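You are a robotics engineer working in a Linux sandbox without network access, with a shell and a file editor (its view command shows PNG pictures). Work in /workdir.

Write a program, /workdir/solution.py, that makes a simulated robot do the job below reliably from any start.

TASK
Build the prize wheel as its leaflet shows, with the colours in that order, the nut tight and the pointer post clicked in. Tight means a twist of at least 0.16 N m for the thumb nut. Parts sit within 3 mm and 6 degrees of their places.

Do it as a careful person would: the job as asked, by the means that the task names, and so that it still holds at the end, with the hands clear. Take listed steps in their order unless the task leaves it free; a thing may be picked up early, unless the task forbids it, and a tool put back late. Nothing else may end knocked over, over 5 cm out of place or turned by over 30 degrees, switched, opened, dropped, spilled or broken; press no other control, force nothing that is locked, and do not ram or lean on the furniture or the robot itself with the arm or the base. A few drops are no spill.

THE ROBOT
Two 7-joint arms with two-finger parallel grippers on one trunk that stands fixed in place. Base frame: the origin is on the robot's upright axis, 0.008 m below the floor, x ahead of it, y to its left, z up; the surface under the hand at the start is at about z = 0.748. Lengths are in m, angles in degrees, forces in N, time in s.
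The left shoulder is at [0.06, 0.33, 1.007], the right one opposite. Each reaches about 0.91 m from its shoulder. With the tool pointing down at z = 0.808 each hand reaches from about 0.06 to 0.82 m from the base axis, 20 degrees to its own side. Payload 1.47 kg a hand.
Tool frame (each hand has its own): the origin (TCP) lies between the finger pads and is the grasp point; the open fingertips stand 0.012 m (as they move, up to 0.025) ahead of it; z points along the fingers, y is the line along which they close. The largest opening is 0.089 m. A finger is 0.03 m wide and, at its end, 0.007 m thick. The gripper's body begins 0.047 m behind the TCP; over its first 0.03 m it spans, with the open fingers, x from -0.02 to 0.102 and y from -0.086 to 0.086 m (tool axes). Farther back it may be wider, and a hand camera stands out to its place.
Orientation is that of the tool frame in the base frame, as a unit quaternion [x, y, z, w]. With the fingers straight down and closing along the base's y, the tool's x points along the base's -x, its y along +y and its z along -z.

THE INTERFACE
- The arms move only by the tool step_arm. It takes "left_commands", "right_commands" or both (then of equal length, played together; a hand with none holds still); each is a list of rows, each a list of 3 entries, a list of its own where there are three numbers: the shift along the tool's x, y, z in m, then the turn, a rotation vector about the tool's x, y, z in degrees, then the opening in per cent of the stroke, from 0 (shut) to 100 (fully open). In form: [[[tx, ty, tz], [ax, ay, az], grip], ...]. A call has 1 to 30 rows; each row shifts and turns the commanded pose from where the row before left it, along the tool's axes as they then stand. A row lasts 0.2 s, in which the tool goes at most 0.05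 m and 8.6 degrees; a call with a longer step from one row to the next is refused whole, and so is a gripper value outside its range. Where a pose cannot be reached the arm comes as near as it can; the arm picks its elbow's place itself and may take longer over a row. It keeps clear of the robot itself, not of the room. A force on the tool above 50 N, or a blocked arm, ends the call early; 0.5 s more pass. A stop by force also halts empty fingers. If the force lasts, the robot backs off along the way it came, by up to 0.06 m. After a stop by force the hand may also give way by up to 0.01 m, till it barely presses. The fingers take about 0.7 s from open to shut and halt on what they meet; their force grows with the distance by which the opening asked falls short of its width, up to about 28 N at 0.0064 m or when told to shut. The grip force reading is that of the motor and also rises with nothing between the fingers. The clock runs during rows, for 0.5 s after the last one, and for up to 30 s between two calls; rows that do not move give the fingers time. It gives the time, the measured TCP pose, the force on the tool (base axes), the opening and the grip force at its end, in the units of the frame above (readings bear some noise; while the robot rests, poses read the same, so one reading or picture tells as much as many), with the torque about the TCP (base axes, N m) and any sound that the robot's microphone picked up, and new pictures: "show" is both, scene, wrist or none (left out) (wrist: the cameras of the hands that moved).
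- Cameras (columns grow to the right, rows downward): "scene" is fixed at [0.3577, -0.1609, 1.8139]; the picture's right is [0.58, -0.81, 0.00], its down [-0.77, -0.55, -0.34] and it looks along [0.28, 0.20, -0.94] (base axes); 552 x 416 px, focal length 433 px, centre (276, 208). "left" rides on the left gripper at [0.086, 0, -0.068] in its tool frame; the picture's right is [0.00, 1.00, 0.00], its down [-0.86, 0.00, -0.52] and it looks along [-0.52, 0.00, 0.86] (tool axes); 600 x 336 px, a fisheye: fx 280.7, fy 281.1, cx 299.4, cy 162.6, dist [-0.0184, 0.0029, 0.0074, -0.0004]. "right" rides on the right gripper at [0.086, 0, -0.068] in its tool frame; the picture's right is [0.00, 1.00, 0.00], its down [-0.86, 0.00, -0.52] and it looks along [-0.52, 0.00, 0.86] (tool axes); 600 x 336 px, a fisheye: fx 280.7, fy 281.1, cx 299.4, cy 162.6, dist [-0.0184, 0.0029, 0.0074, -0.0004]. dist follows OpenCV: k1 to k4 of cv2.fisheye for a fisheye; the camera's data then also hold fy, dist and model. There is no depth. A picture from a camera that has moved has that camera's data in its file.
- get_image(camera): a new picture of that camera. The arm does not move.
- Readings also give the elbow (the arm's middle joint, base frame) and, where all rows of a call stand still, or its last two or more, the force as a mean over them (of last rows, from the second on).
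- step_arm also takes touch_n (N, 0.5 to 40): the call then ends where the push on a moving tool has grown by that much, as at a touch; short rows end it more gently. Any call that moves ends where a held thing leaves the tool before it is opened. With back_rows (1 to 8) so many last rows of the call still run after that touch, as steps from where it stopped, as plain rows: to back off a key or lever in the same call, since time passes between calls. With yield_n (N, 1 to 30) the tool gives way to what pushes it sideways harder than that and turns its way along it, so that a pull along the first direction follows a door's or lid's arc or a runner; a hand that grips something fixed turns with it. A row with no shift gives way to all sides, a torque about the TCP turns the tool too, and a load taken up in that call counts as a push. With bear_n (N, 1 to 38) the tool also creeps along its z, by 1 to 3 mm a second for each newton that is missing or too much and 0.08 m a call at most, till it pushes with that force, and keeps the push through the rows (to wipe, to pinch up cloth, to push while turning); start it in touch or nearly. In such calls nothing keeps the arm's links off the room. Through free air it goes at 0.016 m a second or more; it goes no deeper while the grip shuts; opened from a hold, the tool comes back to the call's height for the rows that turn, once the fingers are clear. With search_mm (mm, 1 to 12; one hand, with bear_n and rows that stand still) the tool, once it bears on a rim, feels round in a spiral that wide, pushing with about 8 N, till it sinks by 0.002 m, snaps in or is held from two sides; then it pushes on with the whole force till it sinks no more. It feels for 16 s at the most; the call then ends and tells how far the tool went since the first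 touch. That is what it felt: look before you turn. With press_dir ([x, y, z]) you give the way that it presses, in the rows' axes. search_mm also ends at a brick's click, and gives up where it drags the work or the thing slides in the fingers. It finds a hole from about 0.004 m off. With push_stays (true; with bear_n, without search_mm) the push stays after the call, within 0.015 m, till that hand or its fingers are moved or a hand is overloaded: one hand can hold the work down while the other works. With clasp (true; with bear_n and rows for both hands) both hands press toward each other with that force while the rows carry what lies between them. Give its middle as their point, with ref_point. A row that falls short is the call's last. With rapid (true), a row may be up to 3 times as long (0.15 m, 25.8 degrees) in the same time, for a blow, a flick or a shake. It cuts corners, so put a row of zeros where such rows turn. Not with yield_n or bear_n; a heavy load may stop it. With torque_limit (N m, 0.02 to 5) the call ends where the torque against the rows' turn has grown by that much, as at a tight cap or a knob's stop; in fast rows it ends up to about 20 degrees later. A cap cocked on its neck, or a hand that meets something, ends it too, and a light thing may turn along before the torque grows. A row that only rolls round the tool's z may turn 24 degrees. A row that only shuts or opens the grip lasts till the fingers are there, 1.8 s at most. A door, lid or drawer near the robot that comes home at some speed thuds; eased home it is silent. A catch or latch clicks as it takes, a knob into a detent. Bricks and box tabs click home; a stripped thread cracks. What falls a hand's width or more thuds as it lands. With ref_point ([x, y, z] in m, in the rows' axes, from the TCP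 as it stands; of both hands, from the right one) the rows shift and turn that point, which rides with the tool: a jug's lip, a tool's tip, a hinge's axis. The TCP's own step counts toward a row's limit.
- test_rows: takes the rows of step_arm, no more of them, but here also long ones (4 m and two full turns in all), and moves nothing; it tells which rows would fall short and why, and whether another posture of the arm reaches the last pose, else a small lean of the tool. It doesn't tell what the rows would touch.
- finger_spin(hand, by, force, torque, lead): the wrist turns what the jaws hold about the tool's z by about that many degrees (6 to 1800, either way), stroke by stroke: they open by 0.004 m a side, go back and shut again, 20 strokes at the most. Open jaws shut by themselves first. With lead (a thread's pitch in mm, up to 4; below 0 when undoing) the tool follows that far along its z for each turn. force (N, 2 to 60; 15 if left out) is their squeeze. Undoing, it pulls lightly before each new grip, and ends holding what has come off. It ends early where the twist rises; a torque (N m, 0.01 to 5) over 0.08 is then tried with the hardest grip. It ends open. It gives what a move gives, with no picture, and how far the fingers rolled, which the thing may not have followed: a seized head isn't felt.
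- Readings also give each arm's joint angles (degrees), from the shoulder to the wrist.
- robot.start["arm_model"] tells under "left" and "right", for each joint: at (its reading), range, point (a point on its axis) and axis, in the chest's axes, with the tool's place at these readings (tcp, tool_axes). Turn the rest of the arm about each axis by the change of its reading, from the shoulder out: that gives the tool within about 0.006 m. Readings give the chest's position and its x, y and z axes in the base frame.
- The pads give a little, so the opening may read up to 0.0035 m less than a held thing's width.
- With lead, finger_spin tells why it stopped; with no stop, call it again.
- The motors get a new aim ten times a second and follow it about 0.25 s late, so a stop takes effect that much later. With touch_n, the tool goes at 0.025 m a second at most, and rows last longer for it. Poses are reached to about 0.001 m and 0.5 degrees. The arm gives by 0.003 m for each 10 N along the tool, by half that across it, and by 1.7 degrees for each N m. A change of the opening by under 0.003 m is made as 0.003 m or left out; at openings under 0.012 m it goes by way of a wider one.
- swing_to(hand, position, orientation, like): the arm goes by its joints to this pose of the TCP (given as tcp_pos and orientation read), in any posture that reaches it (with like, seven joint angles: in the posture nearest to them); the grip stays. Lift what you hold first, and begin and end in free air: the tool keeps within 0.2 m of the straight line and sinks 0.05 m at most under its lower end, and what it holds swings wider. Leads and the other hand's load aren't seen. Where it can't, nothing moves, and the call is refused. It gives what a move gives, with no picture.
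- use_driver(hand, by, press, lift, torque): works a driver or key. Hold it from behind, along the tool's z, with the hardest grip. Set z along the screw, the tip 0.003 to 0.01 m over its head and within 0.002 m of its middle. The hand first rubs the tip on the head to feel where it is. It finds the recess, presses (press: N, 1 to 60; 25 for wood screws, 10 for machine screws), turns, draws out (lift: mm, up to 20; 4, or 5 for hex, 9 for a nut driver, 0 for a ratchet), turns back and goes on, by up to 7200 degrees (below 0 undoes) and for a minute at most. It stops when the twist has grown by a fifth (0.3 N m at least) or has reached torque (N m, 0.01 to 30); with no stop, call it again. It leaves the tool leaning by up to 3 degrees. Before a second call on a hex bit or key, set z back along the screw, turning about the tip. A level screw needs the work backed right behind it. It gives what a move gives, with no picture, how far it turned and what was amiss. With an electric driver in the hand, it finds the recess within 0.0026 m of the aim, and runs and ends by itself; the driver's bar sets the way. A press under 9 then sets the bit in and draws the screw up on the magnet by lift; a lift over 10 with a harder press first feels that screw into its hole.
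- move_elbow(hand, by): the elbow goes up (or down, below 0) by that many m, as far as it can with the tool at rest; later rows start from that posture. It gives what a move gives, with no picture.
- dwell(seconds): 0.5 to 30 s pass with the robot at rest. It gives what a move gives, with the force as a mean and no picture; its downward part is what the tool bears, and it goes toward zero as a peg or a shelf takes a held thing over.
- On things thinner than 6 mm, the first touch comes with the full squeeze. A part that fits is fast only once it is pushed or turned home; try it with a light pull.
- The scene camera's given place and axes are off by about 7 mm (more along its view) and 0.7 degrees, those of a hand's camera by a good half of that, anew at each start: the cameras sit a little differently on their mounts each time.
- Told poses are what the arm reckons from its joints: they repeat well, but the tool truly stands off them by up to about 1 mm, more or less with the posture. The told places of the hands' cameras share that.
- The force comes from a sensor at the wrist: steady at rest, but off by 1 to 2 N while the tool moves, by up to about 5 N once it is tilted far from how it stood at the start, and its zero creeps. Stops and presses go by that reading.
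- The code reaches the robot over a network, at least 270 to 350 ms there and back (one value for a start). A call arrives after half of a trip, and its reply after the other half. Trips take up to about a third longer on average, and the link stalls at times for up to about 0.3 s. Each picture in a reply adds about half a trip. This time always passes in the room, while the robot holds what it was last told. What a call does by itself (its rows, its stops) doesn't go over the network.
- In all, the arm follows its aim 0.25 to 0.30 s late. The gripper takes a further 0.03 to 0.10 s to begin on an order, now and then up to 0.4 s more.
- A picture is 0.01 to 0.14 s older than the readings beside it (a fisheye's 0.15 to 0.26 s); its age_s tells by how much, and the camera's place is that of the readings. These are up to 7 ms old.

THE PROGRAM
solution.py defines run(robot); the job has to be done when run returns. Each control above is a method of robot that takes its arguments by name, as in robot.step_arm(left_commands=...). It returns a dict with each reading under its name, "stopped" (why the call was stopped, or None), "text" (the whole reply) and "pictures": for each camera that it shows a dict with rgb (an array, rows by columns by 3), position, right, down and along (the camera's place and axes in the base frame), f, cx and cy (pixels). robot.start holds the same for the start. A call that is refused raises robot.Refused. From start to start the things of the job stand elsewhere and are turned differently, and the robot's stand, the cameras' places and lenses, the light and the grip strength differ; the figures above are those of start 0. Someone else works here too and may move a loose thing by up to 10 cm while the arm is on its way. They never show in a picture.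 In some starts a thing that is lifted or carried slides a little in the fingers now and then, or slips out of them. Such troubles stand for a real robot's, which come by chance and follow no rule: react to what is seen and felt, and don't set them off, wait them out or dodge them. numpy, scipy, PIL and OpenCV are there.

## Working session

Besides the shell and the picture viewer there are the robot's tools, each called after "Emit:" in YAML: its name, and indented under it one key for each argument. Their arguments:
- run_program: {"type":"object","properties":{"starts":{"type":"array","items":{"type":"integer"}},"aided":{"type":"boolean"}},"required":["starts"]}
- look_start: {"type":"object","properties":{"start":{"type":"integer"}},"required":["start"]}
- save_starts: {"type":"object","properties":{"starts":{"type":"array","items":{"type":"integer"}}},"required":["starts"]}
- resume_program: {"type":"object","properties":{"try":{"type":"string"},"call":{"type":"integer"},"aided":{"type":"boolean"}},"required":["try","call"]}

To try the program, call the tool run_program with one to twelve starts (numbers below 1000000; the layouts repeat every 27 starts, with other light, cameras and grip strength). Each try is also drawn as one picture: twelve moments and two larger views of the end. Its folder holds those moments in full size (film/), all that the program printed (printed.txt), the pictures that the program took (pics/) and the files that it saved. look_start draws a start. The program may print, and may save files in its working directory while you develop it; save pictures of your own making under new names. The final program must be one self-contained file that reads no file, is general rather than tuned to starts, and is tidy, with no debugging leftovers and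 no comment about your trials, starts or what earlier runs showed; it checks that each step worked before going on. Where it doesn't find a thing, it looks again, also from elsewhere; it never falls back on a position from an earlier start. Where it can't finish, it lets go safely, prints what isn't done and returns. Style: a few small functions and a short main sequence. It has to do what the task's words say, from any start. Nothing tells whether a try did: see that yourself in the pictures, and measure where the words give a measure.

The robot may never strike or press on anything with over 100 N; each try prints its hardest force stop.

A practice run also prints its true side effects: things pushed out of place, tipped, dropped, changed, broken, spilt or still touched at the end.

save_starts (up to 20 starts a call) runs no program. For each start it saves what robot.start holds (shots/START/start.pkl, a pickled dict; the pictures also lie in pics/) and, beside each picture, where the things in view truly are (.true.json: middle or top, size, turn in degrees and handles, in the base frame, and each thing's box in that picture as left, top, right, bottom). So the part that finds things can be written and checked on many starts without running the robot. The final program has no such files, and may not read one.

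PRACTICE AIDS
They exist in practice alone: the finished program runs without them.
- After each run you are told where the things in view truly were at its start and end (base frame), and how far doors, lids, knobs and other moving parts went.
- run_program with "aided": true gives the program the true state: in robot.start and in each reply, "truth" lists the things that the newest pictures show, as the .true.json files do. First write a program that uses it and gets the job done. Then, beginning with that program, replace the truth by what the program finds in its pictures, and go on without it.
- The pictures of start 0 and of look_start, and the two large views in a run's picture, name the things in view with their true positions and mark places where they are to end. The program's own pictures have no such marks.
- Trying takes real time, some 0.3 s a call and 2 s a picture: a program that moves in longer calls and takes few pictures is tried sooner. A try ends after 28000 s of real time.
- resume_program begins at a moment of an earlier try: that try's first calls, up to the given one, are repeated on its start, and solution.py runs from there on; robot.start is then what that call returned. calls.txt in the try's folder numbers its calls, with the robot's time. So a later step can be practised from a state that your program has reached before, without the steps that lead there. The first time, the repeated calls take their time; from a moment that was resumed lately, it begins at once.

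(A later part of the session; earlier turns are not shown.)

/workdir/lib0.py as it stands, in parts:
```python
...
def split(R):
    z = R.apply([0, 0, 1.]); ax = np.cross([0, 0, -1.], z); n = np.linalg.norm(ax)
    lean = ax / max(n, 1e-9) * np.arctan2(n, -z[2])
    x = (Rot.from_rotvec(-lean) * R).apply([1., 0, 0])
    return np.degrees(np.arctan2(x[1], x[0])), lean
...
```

Emit:
run_program:
  starts: [909139,600277,676432,964848,183118,443885,25901,386190,724906,497243,324877,691808]
  aided: false

```text
start 909139: the program ran to its end; ended at 1038 s after 401 calls; force stops 0; side effects: none; picture: runs/071_start909139/film.png
truly, at the start (base frame, m): spindle foot middle [0.681, -0.033, 0.78], turned -84.0 degrees; thrust bearing middle [0.711, -0.159, 0.75], turned 17.0 degrees; ribbed disc middle [0.548, -0.276, 0.759], turned 98.0 degrees; red prize wedge middle [0.675, 0.218, 0.758], turned 22.0 degrees; yellow prize wedge middle [0.516, 0.264, 0.758], turned -88.0 degrees; blue prize wedge middle [0.551, 0.131, 0.758], turned 114.0 degrees; green prize wedge middle [0.624, 0.363, 0.758], turned 76.0 degrees; red prize wedge middle [0.661, 0.11, 0.758], turned -81.0 degrees; yellow prize wedge middle [0.396, 0.345, 0.758], turned 115.0 degrees; blue prize wedge middle [0.751, 0.363, 0.758], turned -168.0 degrees; green prize wedge middle [0.456, -0.056, 0.758], turned 11.0 degrees; hub cover middle [0.77, 0.12, 0.754], turned 113.0 degrees; red pointer middle [0.923, -0.344, 0.753], turned 175.0 degrees; thumb nut middle [0.755, 0.285, 0.753], turned 102.0 degrees; pointer post middle [0.796, -0.132, 0.784], turned -84.0 degrees; blue plug middle [0.341, 0.522, 0.751], turned -174.0 degrees
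truly, at the end (base frame, m): spindle foot middle [0.68, -0.034, 0.78], turned -84.0 degrees; ribbed disc middle [0.649, -0.037, 0.785], turned 95.0 degrees; red prize wedge middle [0.588, -0.043, 0.789], turned 95.0 degrees; yellow prize wedge middle [0.689, 0.01, 0.789], turned -40.0 degrees; blue prize wedge middle [0.644, 0.023, 0.789], turned 5.0 degrees; green prize wedge middle [0.697, -0.076, 0.789], turned -130.0 degrees; red prize wedge middle [0.71, -0.032, 0.789], turned -85.0 degrees; yellow prize wedge middle [0.611, -0.084, 0.789], turned 140.0 degrees; blue prize wedge middle [0.655, -0.098, 0.789], turned -175.0 degrees; green prize wedge middle [0.603, 0.002, 0.789], turned 50.0 degrees; hub cover middle [0.65, -0.037, 0.793], turned 118.0 degrees; red pointer middle [0.756, -0.026, 0.817], turned -84.0 degrees; thumb nut middle [0.65, -0.037, 0.811], turned -119.0 degrees; pointer post middle [0.776, -0.024, 0.788], turned -84.0 degrees; blue plug middle [0.341, 0.522, 0.751], turned -174.0 degrees; red plug middle [0.429, 0.535, 0.752], turned -174.0 degrees

start 600277: the program ran to its end; ended at 1136 s after 437 calls; force stops 0; side effects: none; picture: runs/071_start600277/film.png
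truly, at the start (base frame, m): spindle foot middle [0.666, -0.015, 0.778], turned -94.0 degrees; thrust bearing middle [0.46, 0.167, 0.748], turned 83.0 degrees; ribbed disc middle [0.567, -0.243, 0.756], turned -95.0 degrees; red prize wedge middle [0.696, 0.213, 0.755], turned 86.0 degrees; yellow prize wedge middle [0.59, 0.312, 0.755], turned -93.0 degrees; blue prize wedge middle [0.575, 0.161, 0.755], turned 64.0 degrees; green prize wedge middle [0.699, 0.412, 0.755], turned 143.0 degrees; red prize wedge middle [0.834, 0.307, 0.755], turned -5.0 degrees; yellow prize wedge middle [0.389, 0.284, 0.755], turned -109.0 degrees; blue prize wedge middle [0.72, 0.295, 0.755], turned -90.0 degrees; green prize wedge middle [0.47, -0.062, 0.755], turned -106.0 degrees; hub cover middle [0.702, 0.125, 0.752], turned 105.0 degrees; red pointer middle [0.783, -0.302, 0.751], turned 158.0 degrees; thumb nut middle [0.482, 0.24, 0.751], turned -76.0 degrees; pointer post middle [0.763, -0.132, 0.781], turned -94.0 degrees; lane divider middle [0.613, -0.424, 0.775], turned -94.0 degrees
truly, at the end (base frame, m): spindle foot middle [0.666, -0.016, 0.778], turned -94.0 degrees; ribbed disc middle [0.636, -0.014, 0.782], turned -94.0 degrees; red prize wedge middle [0.698, -0.018, 0.786], turned -94.0 degrees; yellow prize wedge middle [0.683, 0.026, 0.786], turned -50.0 degrees; blue prize wedge middle [0.641, 0.047, 0.786], turned -4.0 degrees; green prize wedge middle [0.676, -0.06, 0.786], turned -140.0 degrees; red prize wedge middle [0.576, -0.009, 0.786], turned 85.0 degrees; yellow prize wedge middle [0.59, -0.053, 0.786], turned 131.0 degrees; blue prize wedge middle [0.631, -0.074, 0.786], turned 175.0 degrees; green prize wedge middle [0.597, 0.033, 0.786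], turned 40.0 degrees; hub cover middle [0.636, -0.013, 0.791], turned 100.0 degrees; red pointer middle [0.743, -0.021, 0.815], turned -94.0 degrees; thumb nut middle [0.636, -0.013, 0.809], turned 51.0 degrees; pointer post middle [0.763, -0.022, 0.785], turned -94.0 degrees; blue plug middle [0.425, 0.589, 0.749], turned 176.0 degrees; red plug middle [0.513, 0.588, 0.749], turned 176.0 degrees
Mishap: the bearing slipped out

start 676432: the program ran to its end; ended at 1089 s after 437 calls; force stops 0; side effects: none; picture: runs/071_start676432/film.png
truly, at the start (base frame, m): spindle foot middle [0.665, -0.13, 0.772], turned -90.0 degrees; thrust bearing middle [0.777, -0.001, 0.742], turned -116.0 degrees; ribbed disc middle [0.601, -0.361, 0.751], turned -84.0 degrees; red prize wedge middle [0.678, 0.1, 0.75], turned 90.0 degrees; yellow prize wedge middle [0.612, 0.285, 0.75], turned -178.0 degrees; blue prize wedge middle [0.512, 0.012, 0.75], turned -102.0 degrees; green prize wedge middle [0.724, 0.276, 0.75], turned 96.0 degrees; red prize wedge middle [0.644, 0.013, 0.75], turned -99.0 degrees; yellow prize wedge middle [0.393, 0.28, 0.75], turned -96.0 degrees; blue prize wedge middle [0.574, 0.171, 0.75], turned -76.0 degrees; green prize wedge middle [0.428, 0.122, 0.75], turned -65.0 degrees; hub cover middle [0.771, 0.147, 0.746], turned -26.0 degrees; red pointer middle [0.758, -0.417, 0.745], turned -160.0 degrees; thumb nut middle [0.85, 0.174, 0.745], turned 71.0 degrees; pointer post middle [0.771, -0.239, 0.776], turned -90.0 degrees; blue plug middle [0.38, 0.455, 0.743], turned -180.0 degrees
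truly, at the end (base frame, m): spindle foot middle [0.665, -0.13, 0.772], turned -90.0 degrees; ribbed disc middle [0.635, -0.13, 0.777], turned -89.0 degrees; red prize wedge middle [0.575, -0.131, 0.781], turned 91.0 degrees; yellow prize wedge middle [0.679, -0.086, 0.781], turned -45.0 degrees; blue prize wedge middle [0.635, -0.068, 0.781], turned 0.0 degrees; green prize wedge middle [0.679, -0.173, 0.781], turned -134.0 degrees; red prize wedge middle [0.697, -0.129, 0.781], turned -89.0 degrees; yellow prize wedge middle [0.593, -0.174, 0.781], turned 135.0 degrees; blue prize wedge middle [0.636, -0.192, 0.781], turned -179.0 degrees; green prize wedge middle [0.592, -0.087, 0.781], turned 45.0 degrees; hub cover middle [0.635, -0.13, 0.785], turned -56.0 degrees; red pointer middle [0.741, -0.13, 0.81], turned -90.0 degrees; thumb nut middle [0.635, -0.13, 0.803], turned 176.0 degrees; pointer post middle [0.762, -0.129, 0.78], turned -90.0 degrees; blue plug middle [0.38, 0.455, 0.743], turned -180.0 degrees; yellow plug middle [0.424, 0.523, 0.744], turned -180.0 degrees
Mishap: the red wedge slipped out

start 964848: the program ran to its end; ended at 1024 s after 407 calls; force stops 0; side effects: none; picture: runs/071_start964848/film.png
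truly, at the start (base frame, m): spindle foot middle [0.67, 0.035, 0.776], turned -91.0 degrees; thrust bearing middle [0.766, 0.226, 0.746], turned -169.0 degrees; ribbed disc middle [0.54, -0.216, 0.754], turned -169.0 degrees; red prize wedge middle [0.684, 0.282, 0.753], turned 92.0 degrees; yellow prize wedge middle [0.44, 0.324, 0.753], turned 164.0 degrees; blue prize wedge middle [0.382, 0.107, 0.753], turned -98.0 degrees; green prize wedge middle [0.882, 0.267, 0.753], turned 129.0 degrees; red prize wedge middle [0.638, 0.174, 0.753], turned -93.0 degrees; yellow prize wedge middle [0.525, 0.487, 0.753], turned 57.0 degrees; blue prize wedge middle [0.736, 0.394, 0.753], turned 103.0 degrees; green prize wedge middle [0.525, 0.209, 0.753], turned 76.0 degrees; hub cover middle [0.494, 0.1, 0.75], turned 178.0 degrees; red pointer middle [0.703, -0.228, 0.749], turned -159.0 degrees; thumb nut middle [0.556, 0.332, 0.749], turned -33.0 degrees; pointer post middle [0.773, -0.076, 0.779], turned -91.0 degrees; lane divider middle [0.639, -0.376, 0.773], turned -91.0 degrees
truly, at the end (base frame, m): spindle foot middle [0.67, 0.035, 0.776], turned -91.0 degrees; ribbed disc middle [0.639, 0.036, 0.78], turned 180.0 degrees; red prize wedge middle [0.578, 0.036, 0.784], turned 90.0 degrees; yellow prize wedge middle [0.682, 0.079, 0.784], turned -45.0 degrees; blue prize wedge middle [0.639, 0.097, 0.784], turned -1.0 degrees; green prize wedge middle [0.682, -0.008, 0.784], turned -135.0 degrees; red prize wedge middle [0.701, 0.035, 0.784], turned -90.0 degrees; yellow prize wedge middle [0.596, -0.007, 0.784], turned 135.0 degrees; blue prize wedge middle [0.639, -0.025, 0.784], turned 180.0 degrees; green prize wedge middle [0.597, 0.079, 0.784],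 turned 45.0 degrees; hub cover middle [0.639, 0.036, 0.789], turned 178.0 degrees; red pointer middle [0.746, 0.034, 0.813], turned -91.0 degrees; thumb nut middle [0.639, 0.036, 0.807], turned 88.0 degrees; pointer post middle [0.766, 0.034, 0.783], turned -91.0 degrees; blue plug middle [0.396, 0.625, 0.747], turned 179.0 degrees; red plug middle [0.484, 0.629, 0.747], turned 179.0 degrees

start 183118: the program ran to its end; ended at 1014 s after 401 calls; force stops 0; side effects: none; picture: runs/071_start183118/film.png
truly, at the start (base frame, m): spindle foot middle [0.674, -0.187, 0.765], turned -95.0 degrees; thrust bearing middle [0.759, -0.055, 0.735], turned 99.0 degrees; ribbed disc middle [0.482, -0.409, 0.744], turned -96.0 degrees; red prize wedge middle [0.696, 0.033, 0.743], turned 93.0 degrees; yellow prize wedge middle [0.505, 0.079, 0.743], turned -94.0 degrees; blue prize wedge middle [0.588, -0.03, 0.743], turned -95.0 degrees; green prize wedge middle [0.718, 0.228, 0.743], turned 148.0 degrees; red prize wedge middle [0.467, -0.177, 0.743], turned -101.0 degrees; yellow prize wedge middle [0.515, 0.237, 0.743], turned 71.0 degrees; blue prize wedge middle [0.715, 0.12, 0.743], turned -95.0 degrees; green prize wedge middle [0.594, 0.05, 0.743], turned 85.0 degrees; hub cover middle [0.878, 0.132, 0.739], turned 17.0 degrees; red pointer middle [0.697, -0.366, 0.738], turned 5.0 degrees; thumb nut middle [0.675, -0.052, 0.738], turned -74.0 degrees; pointer post middle [0.769, -0.306, 0.769], turned -95.0 degrees; blue plug middle [0.442, 0.42, 0.736], turned 175.0 degrees
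truly, at the end (base frame, m): spindle foot middle [0.674, -0.188, 0.765], turned -95.0 degrees; ribbed disc middle [0.644, -0.185, 0.77], turned -94.0 degrees; red prize wedge middle [0.583, -0.181, 0.774], turned 86.0 degrees; yellow prize wedge middle [0.691, -0.144, 0.774], turned -49.0 degrees; blue prize wedge middle [0.648, -0.124, 0.774], turned -4.0 degrees; green prize wedge middle [0.684, -0.231, 0.774], turned -139.0 degrees; red prize wedge middle [0.705, -0.188, 0.774], turned -94.0 degrees; yellow prize wedge middle [0.598, -0.225, 0.774], turned 131.0 degrees; blue prize wedge middle [0.64, -0.245, 0.774], turned 176.0 degrees; green prize wedge middle [0.604, -0.139, 0.774], turned 41.0 degrees; hub cover middle [0.644, -0.185, 0.778], turned -18.0 degrees; red pointer middle [0.75, -0.194, 0.802], turned -95.0 degrees; thumb nut middle [0.644, -0.185, 0.796], turned 9.0 degrees; pointer post middle [0.77, -0.196, 0.773], turned -95.0 degrees; blue plug middle [0.442, 0.42, 0.736], turned 175.0 degrees; yellow plug middle [0.492, 0.484, 0.737], turned 175.0 degrees

start 443885: the program ran to its end; ended at 998 s after 386 calls; force stops 0; side effects: none; picture: runs/071_start443885/film.png
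truly, at the start (base frame, m): spindle foot middle [0.615, -0.015, 0.782], turned -90.0 degrees; thrust bearing middle [0.728, 0.092, 0.752], turned 80.0 degrees; ribbed disc middle [0.553, -0.233, 0.76], turned -2.0 degrees; red prize wedge middle [0.63, 0.215, 0.759], turned 90.0 degrees; yellow prize wedge middle [0.397, 0.129, 0.759], turned 163.0 degrees; blue prize wedge middle [0.516, 0.449, 0.759], turned 160.0 degrees; green prize wedge middle [0.646, 0.397, 0.759], turned 89.0 degrees; red prize wedge middle [0.649, 0.128, 0.759], turned -91.0 degrees; yellow prize wedge middle [0.533, 0.337, 0.759], turned -177.0 degrees; blue prize wedge middle [0.63, 0.295, 0.759], turned -90.0 degrees; green prize wedge middle [0.521, 0.16, 0.759], turned 64.0 degrees; hub cover middle [0.729, 0.212, 0.756], turned 84.0 degrees; red pointer middle [0.718, -0.221, 0.755], turned -7.0 degrees; thumb nut middle [0.778, 0.293, 0.755], turned 70.0 degrees; pointer post middle [0.72, -0.125, 0.785], turned -90.0 degrees; lane divider middle [0.589, -0.426, 0.779], turned -90.0 degrees
truly, at the end (base frame, m): spindle foot middle [0.615, -0.015, 0.782], turned -90.0 degrees; ribbed disc middle [0.585, -0.015, 0.786], turned 0.0 degrees; red prize wedge middle [0.524, -0.015, 0.79], turned 90.0 degrees; yellow prize wedge middle [0.628, 0.027, 0.79], turned -46.0 degrees; blue prize wedge middle [0.584, -0.076, 0.79], turned -180.0 degrees; green prize wedge middle [0.628, -0.058, 0.79], turned -135.0 degrees; red prize wedge middle [0.645, -0.015, 0.79], turned -90.0 degrees; yellow prize wedge middle [0.541, -0.059, 0.79], turned 135.0 degrees; blue prize wedge middle [0.585, 0.045, 0.79], turned 0.0 degrees; green prize wedge middle [0.542, 0.028, 0.79], turned 45.0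 degrees; hub cover middle [0.584, -0.015, 0.795], turned 83.0 degrees; red pointer middle [0.691, -0.015, 0.819], turned -90.0 degrees; thumb nut middle [0.585, -0.015, 0.813], turned 179.0 degrees; pointer post middle [0.712, -0.015, 0.789], turned -90.0 degrees; blue plug middle [0.335, 0.572, 0.753], turned 180.0 degrees; red plug middle [0.423, 0.576, 0.753], turned 180.0 degrees

start 25901: the program ran to its end; ended at 1049 s after 417 calls; force stops 0; side effects: none; picture: runs/071_start25901/film.png
truly, at the start (base frame, m): spindle foot middle [0.634, -0.121, 0.768], turned -91.0 degrees; thrust bearing middle [0.442, -0.035, 0.738], turned 121.0 degrees; ribbed disc middle [0.455, -0.344, 0.747], turned 82.0 degrees; red prize wedge middle [0.362, 0.08, 0.746], turned -73.0 degrees; yellow prize wedge middle [0.54, 0.19, 0.746], turned -91.0 degrees; blue prize wedge middle [0.64, 0.168, 0.746], turned 96.0 degrees; green prize wedge middle [0.655, 0.268, 0.746], turned 89.0 degrees; red prize wedge middle [0.641, 0.066, 0.746], turned -78.0 degrees; yellow prize wedge middle [0.544, 0.285, 0.746], turned 82.0 degrees; blue prize wedge middle [0.835, 0.293, 0.746], turned 87.0 degrees; green prize wedge middle [0.519, 0.084, 0.746], turned 52.0 degrees; hub cover middle [0.737, 0.092, 0.742], turned 95.0 degrees; red pointer middle [0.703, -0.341, 0.741], turned -127.0 degrees; thumb nut middle [0.786, 0.207, 0.741], turned 136.0 degrees; pointer post middle [0.737, -0.233, 0.772], turned -91.0 degrees; red plug middle [0.451, 0.473, 0.74], turned 179.0 degrees
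truly, at the end (base frame, m): spindle foot middle [0.634, -0.121, 0.768], turned -91.0 degrees; ribbed disc middle [0.604, -0.121, 0.773], turned 88.0 degrees; red prize wedge middle [0.543, -0.118, 0.777], turned 88.0 degrees; yellow prize wedge middle [0.648, -0.08, 0.777], turned -47.0 degrees; blue prize wedge middle [0.606, -0.06, 0.777], turned -2.0 degrees; green prize wedge middle [0.646, -0.165, 0.777], turned -137.0 degrees; red prize wedge middle [0.664, -0.123, 0.777], turned -92.0 degrees; yellow prize wedge middle [0.559, -0.162, 0.777], turned 133.0 degrees; blue prize wedge middle [0.602, -0.182, 0.777], turned 178.0 degrees; green prize wedge middle [0.563, -0.076, 0.777], turned 43.0 degrees; hub cover middle [0.604, -0.121, 0.781], turned 93.0 degrees; red pointer middle [0.71, -0.123, 0.805], turned -90.0 degrees; thumb nut middle [0.604, -0.121, 0.799], turned -89.0 degrees; pointer post middle [0.731, -0.123, 0.776], turned -91.0 degrees; blue plug middle [0.363, 0.47, 0.739], turned 179.0 degrees; yellow plug middle [0.408, 0.537, 0.74], turned 179.0 degrees

start 386190: the program ran to its end; ended at 1171 s after 462 calls; force stops 0; side effects: none; picture: runs/071_start386190/film.png
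truly, at the start (base frame, m): spindle foot middle [0.659, -0.02, 0.771], turned -91.0 degrees; thrust bearing middle [0.759, 0.092, 0.741], turned 78.0 degrees; ribbed disc middle [0.461, -0.261, 0.75], turned 141.0 degrees; red prize wedge middle [0.675, 0.249, 0.749], turned 45.0 degrees; yellow prize wedge middle [0.564, 0.291, 0.749], turned -91.0 degrees; blue prize wedge middle [0.468, 0.074, 0.749], turned -96.0 degrees; green prize wedge middle [0.638, 0.42, 0.749], turned 24.0 degrees; red prize wedge middle [0.662, 0.121, 0.749], turned -87.0 degrees; yellow prize wedge middle [0.393, 0.253, 0.749], turned 78.0 degrees; blue prize wedge middle [0.416, 0.394, 0.749], turned 111.0 degrees; green prize wedge middle [0.541, 0.19, 0.749], turned 102.0 degrees; hub cover middle [0.777, 0.162, 0.745], turned 94.0 degrees; red pointer middle [0.777, -0.329, 0.744], turned 108.0 degrees; thumb nut middle [0.775, 0.283, 0.744], turned 161.0 degrees; pointer post middle [0.762, -0.131, 0.775], turned -91.0 degrees; red plug middle [0.473, 0.573, 0.743], turned 179.0 degrees
truly, at the end (base frame, m): spindle foot middle [0.606, -0.089, 0.771], turned -87.0 degrees; ribbed disc middle [0.575, -0.09, 0.776], turned 137.0 degrees; red prize wedge middle [0.514, -0.092, 0.78], turned 92.0 degrees; yellow prize wedge middle [0.616, -0.046, 0.78], turned -43.0 degrees; blue prize wedge middle [0.573, -0.029, 0.78], turned 2.0 degrees; green prize wedge middle [0.62, -0.131, 0.78], turned -133.0 degrees; red prize wedge middle [0.635, -0.088, 0.78], turned -88.0 degrees; yellow prize wedge middle [0.534, -0.135, 0.78], turned 137.0 degrees; blue prize wedge middle [0.577, -0.15, 0.78], turned -178.0 degrees; green prize wedge middle [0.531, -0.048, 0.78], turned 46.0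 degrees; hub cover middle [0.576, -0.09, 0.784], turned 92.0 degrees; red pointer middle [0.681, -0.085, 0.808], turned -87.0 degrees; thumb nut middle [0.575, -0.09, 0.802], turned -63.0 degrees; pointer post middle [0.702, -0.084, 0.779], turned -87.0 degrees; blue plug middle [0.385, 0.57, 0.742], turned 179.0 degrees; red plug middle [0.473, 0.573, 0.743], turned 179.0 degrees
Mishap: the views of the right camera do not agree
Mishap: the red wedge slipped out

start 724906: the program ran to its end; ended at 1057 s after 421 calls; force stops 0; side effects: none; picture: runs/071_start724906/film.png
truly, at the start (base frame, m): spindle foot middle [0.649, -0.09, 0.773], turned -94.0 degrees; thrust bearing middle [0.767, 0.01, 0.743], turned 93.0 degrees; ribbed disc middle [0.548, -0.329, 0.752], turned -91.0 degrees; red prize wedge middle [0.717, 0.189, 0.751], turned -171.0 degrees; yellow prize wedge middle [0.397, 0.133, 0.751], turned 163.0 degrees; blue prize wedge middle [0.581, 0.123, 0.751], turned -103.0 degrees; green prize wedge middle [0.76, 0.364, 0.751], turned -140.0 degrees; red prize wedge middle [0.877, 0.257, 0.751], turned 68.0 degrees; yellow prize wedge middle [0.61, 0.269, 0.751], turned -10.0 degrees; blue prize wedge middle [0.454, -0.082, 0.751], turned 150.0 degrees; green prize wedge middle [0.449, 0.248, 0.751], turned -70.0 degrees; hub cover middle [0.76, 0.09, 0.747], turned 79.0 degrees; red pointer middle [0.743, -0.325, 0.746], turned 14.0 degrees; thumb nut middle [0.676, 0.027, 0.746], turned 65.0 degrees; pointer post middle [0.745, -0.208, 0.777], turned -94.0 degrees; blue plug middle [0.413, 0.516, 0.744], turned 176.0 degrees
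truly, at the end (base frame, m): spindle foot middle [0.649, -0.09, 0.773], turned -94.0 degrees; ribbed disc middle [0.619, -0.088, 0.778], turned -93.0 degrees; red prize wedge middle [0.68, -0.092, 0.782], turned -93.0 degrees; yellow prize wedge middle [0.664, -0.048, 0.782], turned -49.0 degrees; blue prize wedge middle [0.615, -0.149, 0.782], turned 177.0 degrees; green prize wedge middle [0.659, -0.133, 0.782], turned -138.0 degrees; red prize wedge middle [0.558, -0.085, 0.782], turned 86.0 degrees; yellow prize wedge middle [0.573, -0.129, 0.782], turned 132.0 degrees; blue prize wedge middle [0.622, -0.028, 0.782], turned -3.0 degrees; green prize wedge middle [0.579, -0.043, 0.782], turned 42.0 degrees; hub cover middle [0.619, -0.088, 0.786], turned 76.0 degrees; red pointer middle [0.724, -0.096, 0.81], turned -94.0 degrees; thumb nut middle [0.618, -0.088, 0.804], turned 112.0 degrees; pointer post middle [0.745, -0.098, 0.781], turned -94.0 degrees; blue plug middle [0.413, 0.516, 0.744], turned 176.0 degrees; yellow plug middle [0.462, 0.58, 0.745], turned 176.0 degrees

start 497243: the program ran to its end; ended at 991 s after 397 calls; force stops 0; side effects: none; picture: runs/071_start497243/film.png
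truly, at the start (base frame, m): spindle foot middle [0.679, -0.039, 0.774], turned -93.0 degrees; thrust bearing middle [0.506, 0.176, 0.744], turned -141.0 degrees; ribbed disc middle [0.521, -0.261, 0.753], turned -98.0 degrees; red prize wedge middle [0.707, 0.189, 0.752], turned 87.0 degrees; yellow prize wedge middle [0.598, 0.276, 0.752], turned -93.0 degrees; blue prize wedge middle [0.456, -0.007, 0.752], turned -37.0 degrees; green prize wedge middle [0.697, 0.288, 0.752], turned -16.0 degrees; red prize wedge middle [0.701, 0.1, 0.752], turned -105.0 degrees; yellow prize wedge middle [0.694, 0.411, 0.752], turned 112.0 degrees; blue prize wedge middle [0.846, 0.246, 0.752], turned 66.0 degrees; green prize wedge middle [0.597, 0.188, 0.752], turned 89.0 degrees; hub cover middle [0.82, 0.364, 0.748], turned 154.0 degrees; red pointer middle [0.748, -0.34, 0.747], turned -24.0 degrees; thumb nut middle [0.406, 0.233, 0.747], turned 154.0 degrees; pointer post middle [0.776, -0.155, 0.778], turned -93.0 degrees; lane divider middle [0.629, -0.448, 0.771], turned -93.0 degrees
truly, at the end (base frame, m): spindle foot middle [0.678, -0.039, 0.774], turned -93.0 degrees; ribbed disc middle [0.648, -0.038, 0.779], turned -93.0 degrees; red prize wedge middle [0.587, -0.035, 0.783], turned 87.0 degrees; yellow prize wedge middle [0.693, 0.003, 0.783], turned -48.0 degrees; blue prize wedge middle [0.651, 0.023, 0.783], turned -3.0 degrees; green prize wedge middle [0.69, -0.083, 0.783], turned -138.0 degrees; red prize wedge middle [0.709, -0.041, 0.783], turned -92.0 degrees; yellow prize wedge middle [0.602, -0.079, 0.783], turned 133.0 degrees; blue prize wedge middle [0.645, -0.098, 0.783], turned 177.0 degrees; green prize wedge middle [0.607, 0.007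, 0.783], turned 42.0 degrees; hub cover middle [0.648, -0.038, 0.787], turned 122.0 degrees; red pointer middle [0.754, -0.044, 0.811], turned -93.0 degrees; thumb nut middle [0.648, -0.038, 0.805], turned -69.0 degrees; pointer post middle [0.775, -0.045, 0.782], turned -93.0 degrees; blue plug middle [0.432, 0.563, 0.745], turned 177.0 degrees; red plug middle [0.521, 0.562, 0.746], turned 177.0 degrees

start 324877: the program ran to its end; ended at 1010 s after 406 calls; force stops 0; side effects: none; picture: runs/071_start324877/film.png
truly, at the start (base frame, m): spindle foot middle [0.666, -0.015, 0.777], turned -94.0 degrees; thrust bearing middle [0.46, 0.167, 0.747], turned 83.0 degrees; ribbed disc middle [0.567, -0.243, 0.755], turned -95.0 degrees; red prize wedge middle [0.696, 0.213, 0.754], turned 86.0 degrees; yellow prize wedge middle [0.59, 0.312, 0.754], turned -93.0 degrees; blue prize wedge middle [0.574, 0.161, 0.754], turned 64.0 degrees; green prize wedge middle [0.699, 0.412, 0.754], turned 143.0 degrees; red prize wedge middle [0.834, 0.308, 0.754], turned -5.0 degrees; yellow prize wedge middle [0.388, 0.285, 0.754], turned -109.0 degrees; blue prize wedge middle [0.72, 0.295, 0.754], turned -90.0 degrees; green prize wedge middle [0.47, -0.062, 0.754], turned -106.0 degrees; hub cover middle [0.702, 0.126, 0.751], turned 105.0 degrees; red pointer middle [0.783, -0.302, 0.75], turned 158.0 degrees; thumb nut middle [0.482, 0.241, 0.75], turned -76.0 degrees; pointer post middle [0.763, -0.132, 0.78], turned -94.0 degrees; blue plug middle [0.425, 0.589, 0.748], turned 176.0 degrees
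truly, at the end (base frame, m): spindle foot middle [0.666, -0.015, 0.777], turned -94.0 degrees; ribbed disc middle [0.636, -0.013, 0.781], turned -94.0 degrees; red prize wedge middle [0.696, -0.018, 0.785], turned -94.0 degrees; yellow prize wedge middle [0.681, 0.026, 0.785], turned -49.0 degrees; blue prize wedge middle [0.641, 0.047, 0.785], turned -4.0 degrees; green prize wedge middle [0.676, -0.059, 0.785], turned -139.0 degrees; red prize wedge middle [0.576, -0.008, 0.785], turned 85.0 degrees; yellow prize wedge middle [0.59, -0.053, 0.785], turned 131.0 degrees; blue prize wedge middle [0.631, -0.075, 0.785], turned 176.0 degrees; green prize wedge middle [0.597, 0.033, 0.785], turned 41.0 degrees; hub cover middle [0.636, -0.013, 0.79], turned 100.0 degrees; red pointer middle [0.742, -0.02, 0.814], turned -94.0 degrees; thumb nut middle [0.636, -0.013, 0.808], turned 49.0 degrees; pointer post middle [0.763, -0.022, 0.784], turned -94.0 degrees; blue plug middle [0.425, 0.589, 0.748], turned 176.0 degrees; red plug middle [0.513, 0.588, 0.748], turned 176.0 degrees

start 691808: the program ran to its end; ended at 1034 s after 415 calls; force stops 0; side effects: none; picture: runs/071_start691808/film.png
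truly, at the start (base frame, m): spindle foot middle [0.676, -0.152, 0.775], turned -96.0 degrees; thrust bearing middle [0.794, -0.037, 0.745], turned -131.0 degrees; ribbed disc middle [0.562, -0.378, 0.754], turned -125.0 degrees; red prize wedge middle [0.368, 0.06, 0.753], turned -27.0 degrees; yellow prize wedge middle [0.495, 0.113, 0.753], turned -81.0 degrees; blue prize wedge middle [0.468, -0.111, 0.753], turned -110.0 degrees; green prize wedge middle [0.755, 0.288, 0.753], turned 151.0 degrees; red prize wedge middle [0.705, 0.031, 0.753], turned -87.0 degrees; yellow prize wedge middle [0.554, 0.216, 0.753], turned -96.0 degrees; blue prize wedge middle [0.69, 0.177, 0.753], turned -84.0 degrees; green prize wedge middle [0.597, 0.066, 0.753], turned 89.0 degrees; hub cover middle [0.855, 0.177, 0.749], turned -162.0 degrees; red pointer middle [0.757, -0.418, 0.748], turned -19.0 degrees; thumb nut middle [0.806, 0.105, 0.748], turned -32.0 degrees; pointer post middle [0.767, -0.273, 0.779], turned -96.0 degrees; blue plug middle [0.462, 0.462, 0.746], turned 174.0 degrees
truly, at the end (base frame, m): spindle foot middle [0.675, -0.152, 0.775], turned -96.0 degrees; ribbed disc middle [0.645, -0.149, 0.78], turned -96.0 degrees; red prize wedge middle [0.585, -0.142, 0.784], turned 84.0 degrees; yellow prize wedge middle [0.692, -0.11, 0.784], turned -52.0 degrees; blue prize wedge middle [0.652, -0.088, 0.784], turned -6.0 degrees; green prize wedge middle [0.683, -0.196, 0.784], turned -141.0 degrees; red prize wedge middle [0.705, -0.155, 0.784], turned -96.0 degrees; yellow prize wedge middle [0.597, -0.187, 0.784], turned 128.0 degrees; blue prize wedge middle [0.638, -0.21, 0.784], turned 174.0 degrees; green prize wedge middle [0.607, -0.101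, 0.784], turned 38.0 degrees; hub cover middle [0.645, -0.149, 0.788], turned 161.0 degrees; red pointer middle [0.751, -0.16, 0.813], turned -96.0 degrees; thumb nut middle [0.645, -0.149, 0.806], turned 73.0 degrees; pointer post middle [0.771, -0.163, 0.783], turned -96.0 degrees; blue plug middle [0.462, 0.462, 0.746], turned 174.0 degrees; yellow plug middle [0.513, 0.525, 0.747], turned 174.0 degrees
Mishap: the fingers missed the disc
```

```bash
cd /workdir && cmp solution.py runs/071_start691808/solution.py && echo same && grep -nE "open\(|pickle|imwrite|truth|imread" solution.py; ls runs/071_start691808/film; python - <<'E'
import cv2,numpy as np,glob
ims=[]
for d in sorted(glob.glob('runs/071_*')):
    fs=sorted(f for f in glob.glob(d+'/film/*') if cv2.imread(f) is not None and cv2.imread(f).shape[:2]==(416,552))
    im=cv2.imread(fs[-1])[60:400,130:500].copy(); cv2.putText(im,d.split('start')[1],(5,18),0,.6,(255,255,255),2); ims.append(im)
cv2.imwrite('v_end.png',np.vstack([np.hstack(ims[i:i+4]) for i in (0,4,8)]))
E
```

```text
same
00_0s.png
01_24s.png
02_92s.png
03_115s.png
04_166s.png
05_235s.png
06_328s.png
07_409s.png
08_563s.png
09_695s.png
10_950s.png
11_1034s.pngTraceback (most recent call last):
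  File "<stdin>", line 5, in <module>
IndexError: list index out of range
```

View /workdir/v_end.png

```text
The path /workdir/v_end.png does not exist. Please provide a valid path.
```

```bash
cd /workdir && python - <<'E'
import cv2,numpy as np,glob
ims=[]
for d in sorted(glob.glob('runs/071_*')):
    im=cv2.resize(cv2.imread(sorted(glob.glob(d+'/film/*'))[-1]),(828,624),interpolation=cv2.INTER_CUBIC)[200:560,290:670].copy(); cv2.putText(im,d.split('start')[1],(5,18),0,.6,(255,255,255),2); ims.append(im)
cv2.imwrite('v_end.png',np.vstack([np.hstack(ims[i:i+4]) for i in (0,4,8)]))
E
```

```text
(no output)
```

View /workdir/v_end.png

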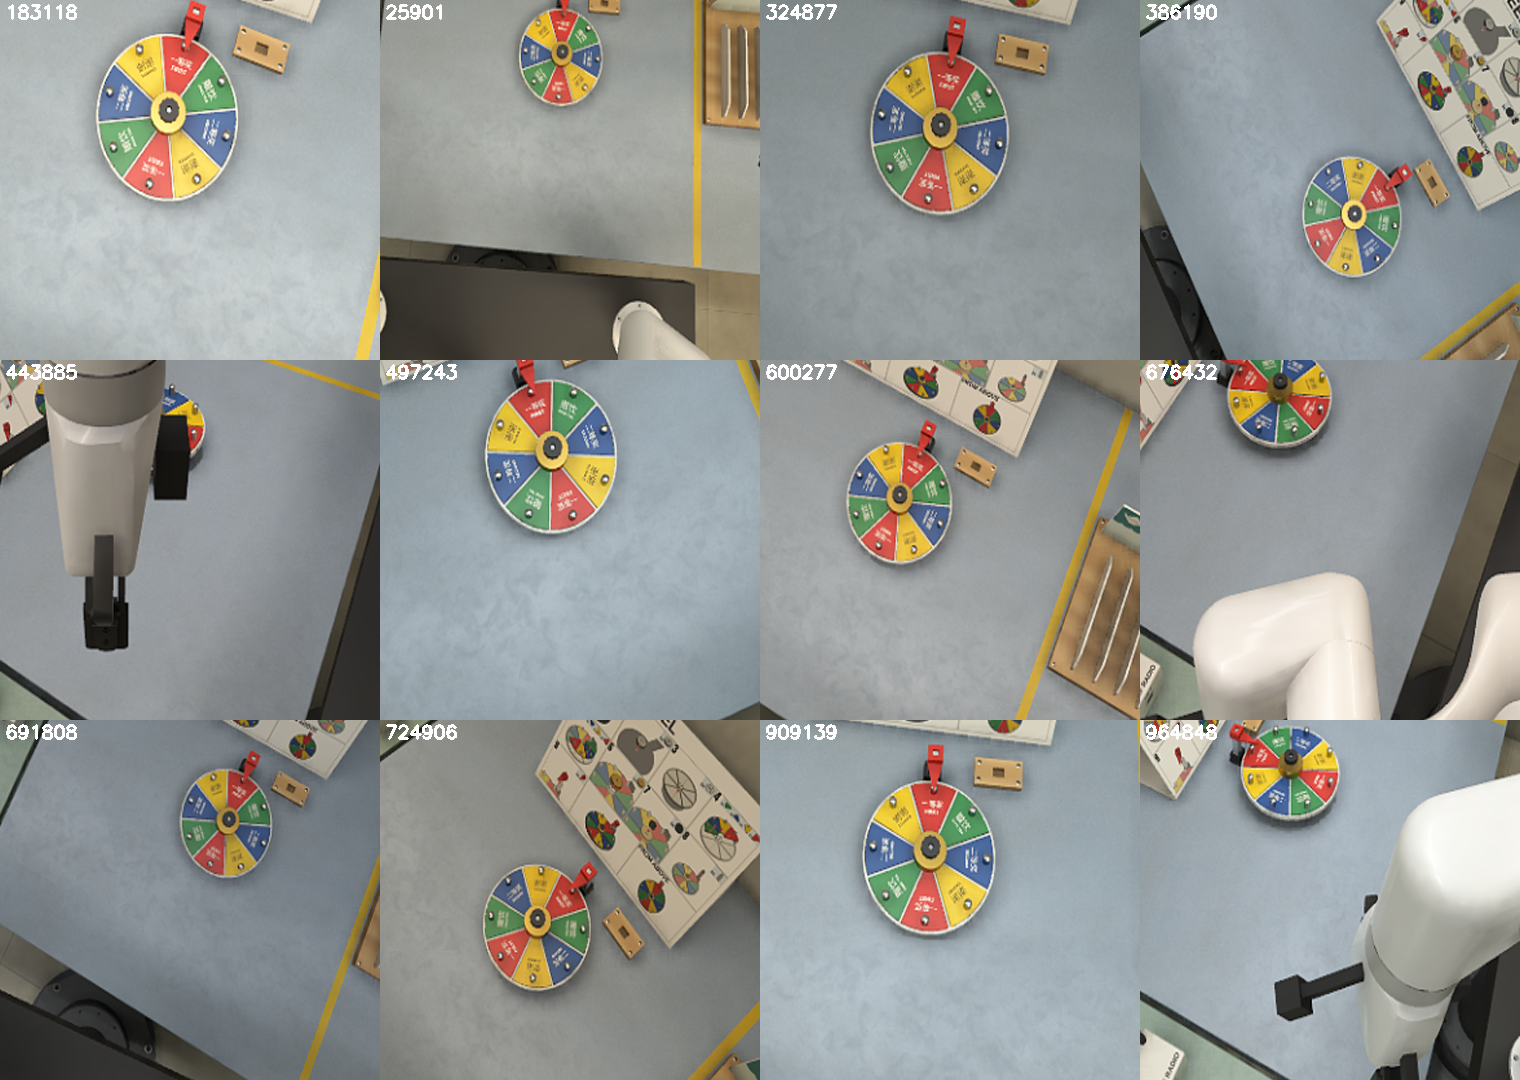

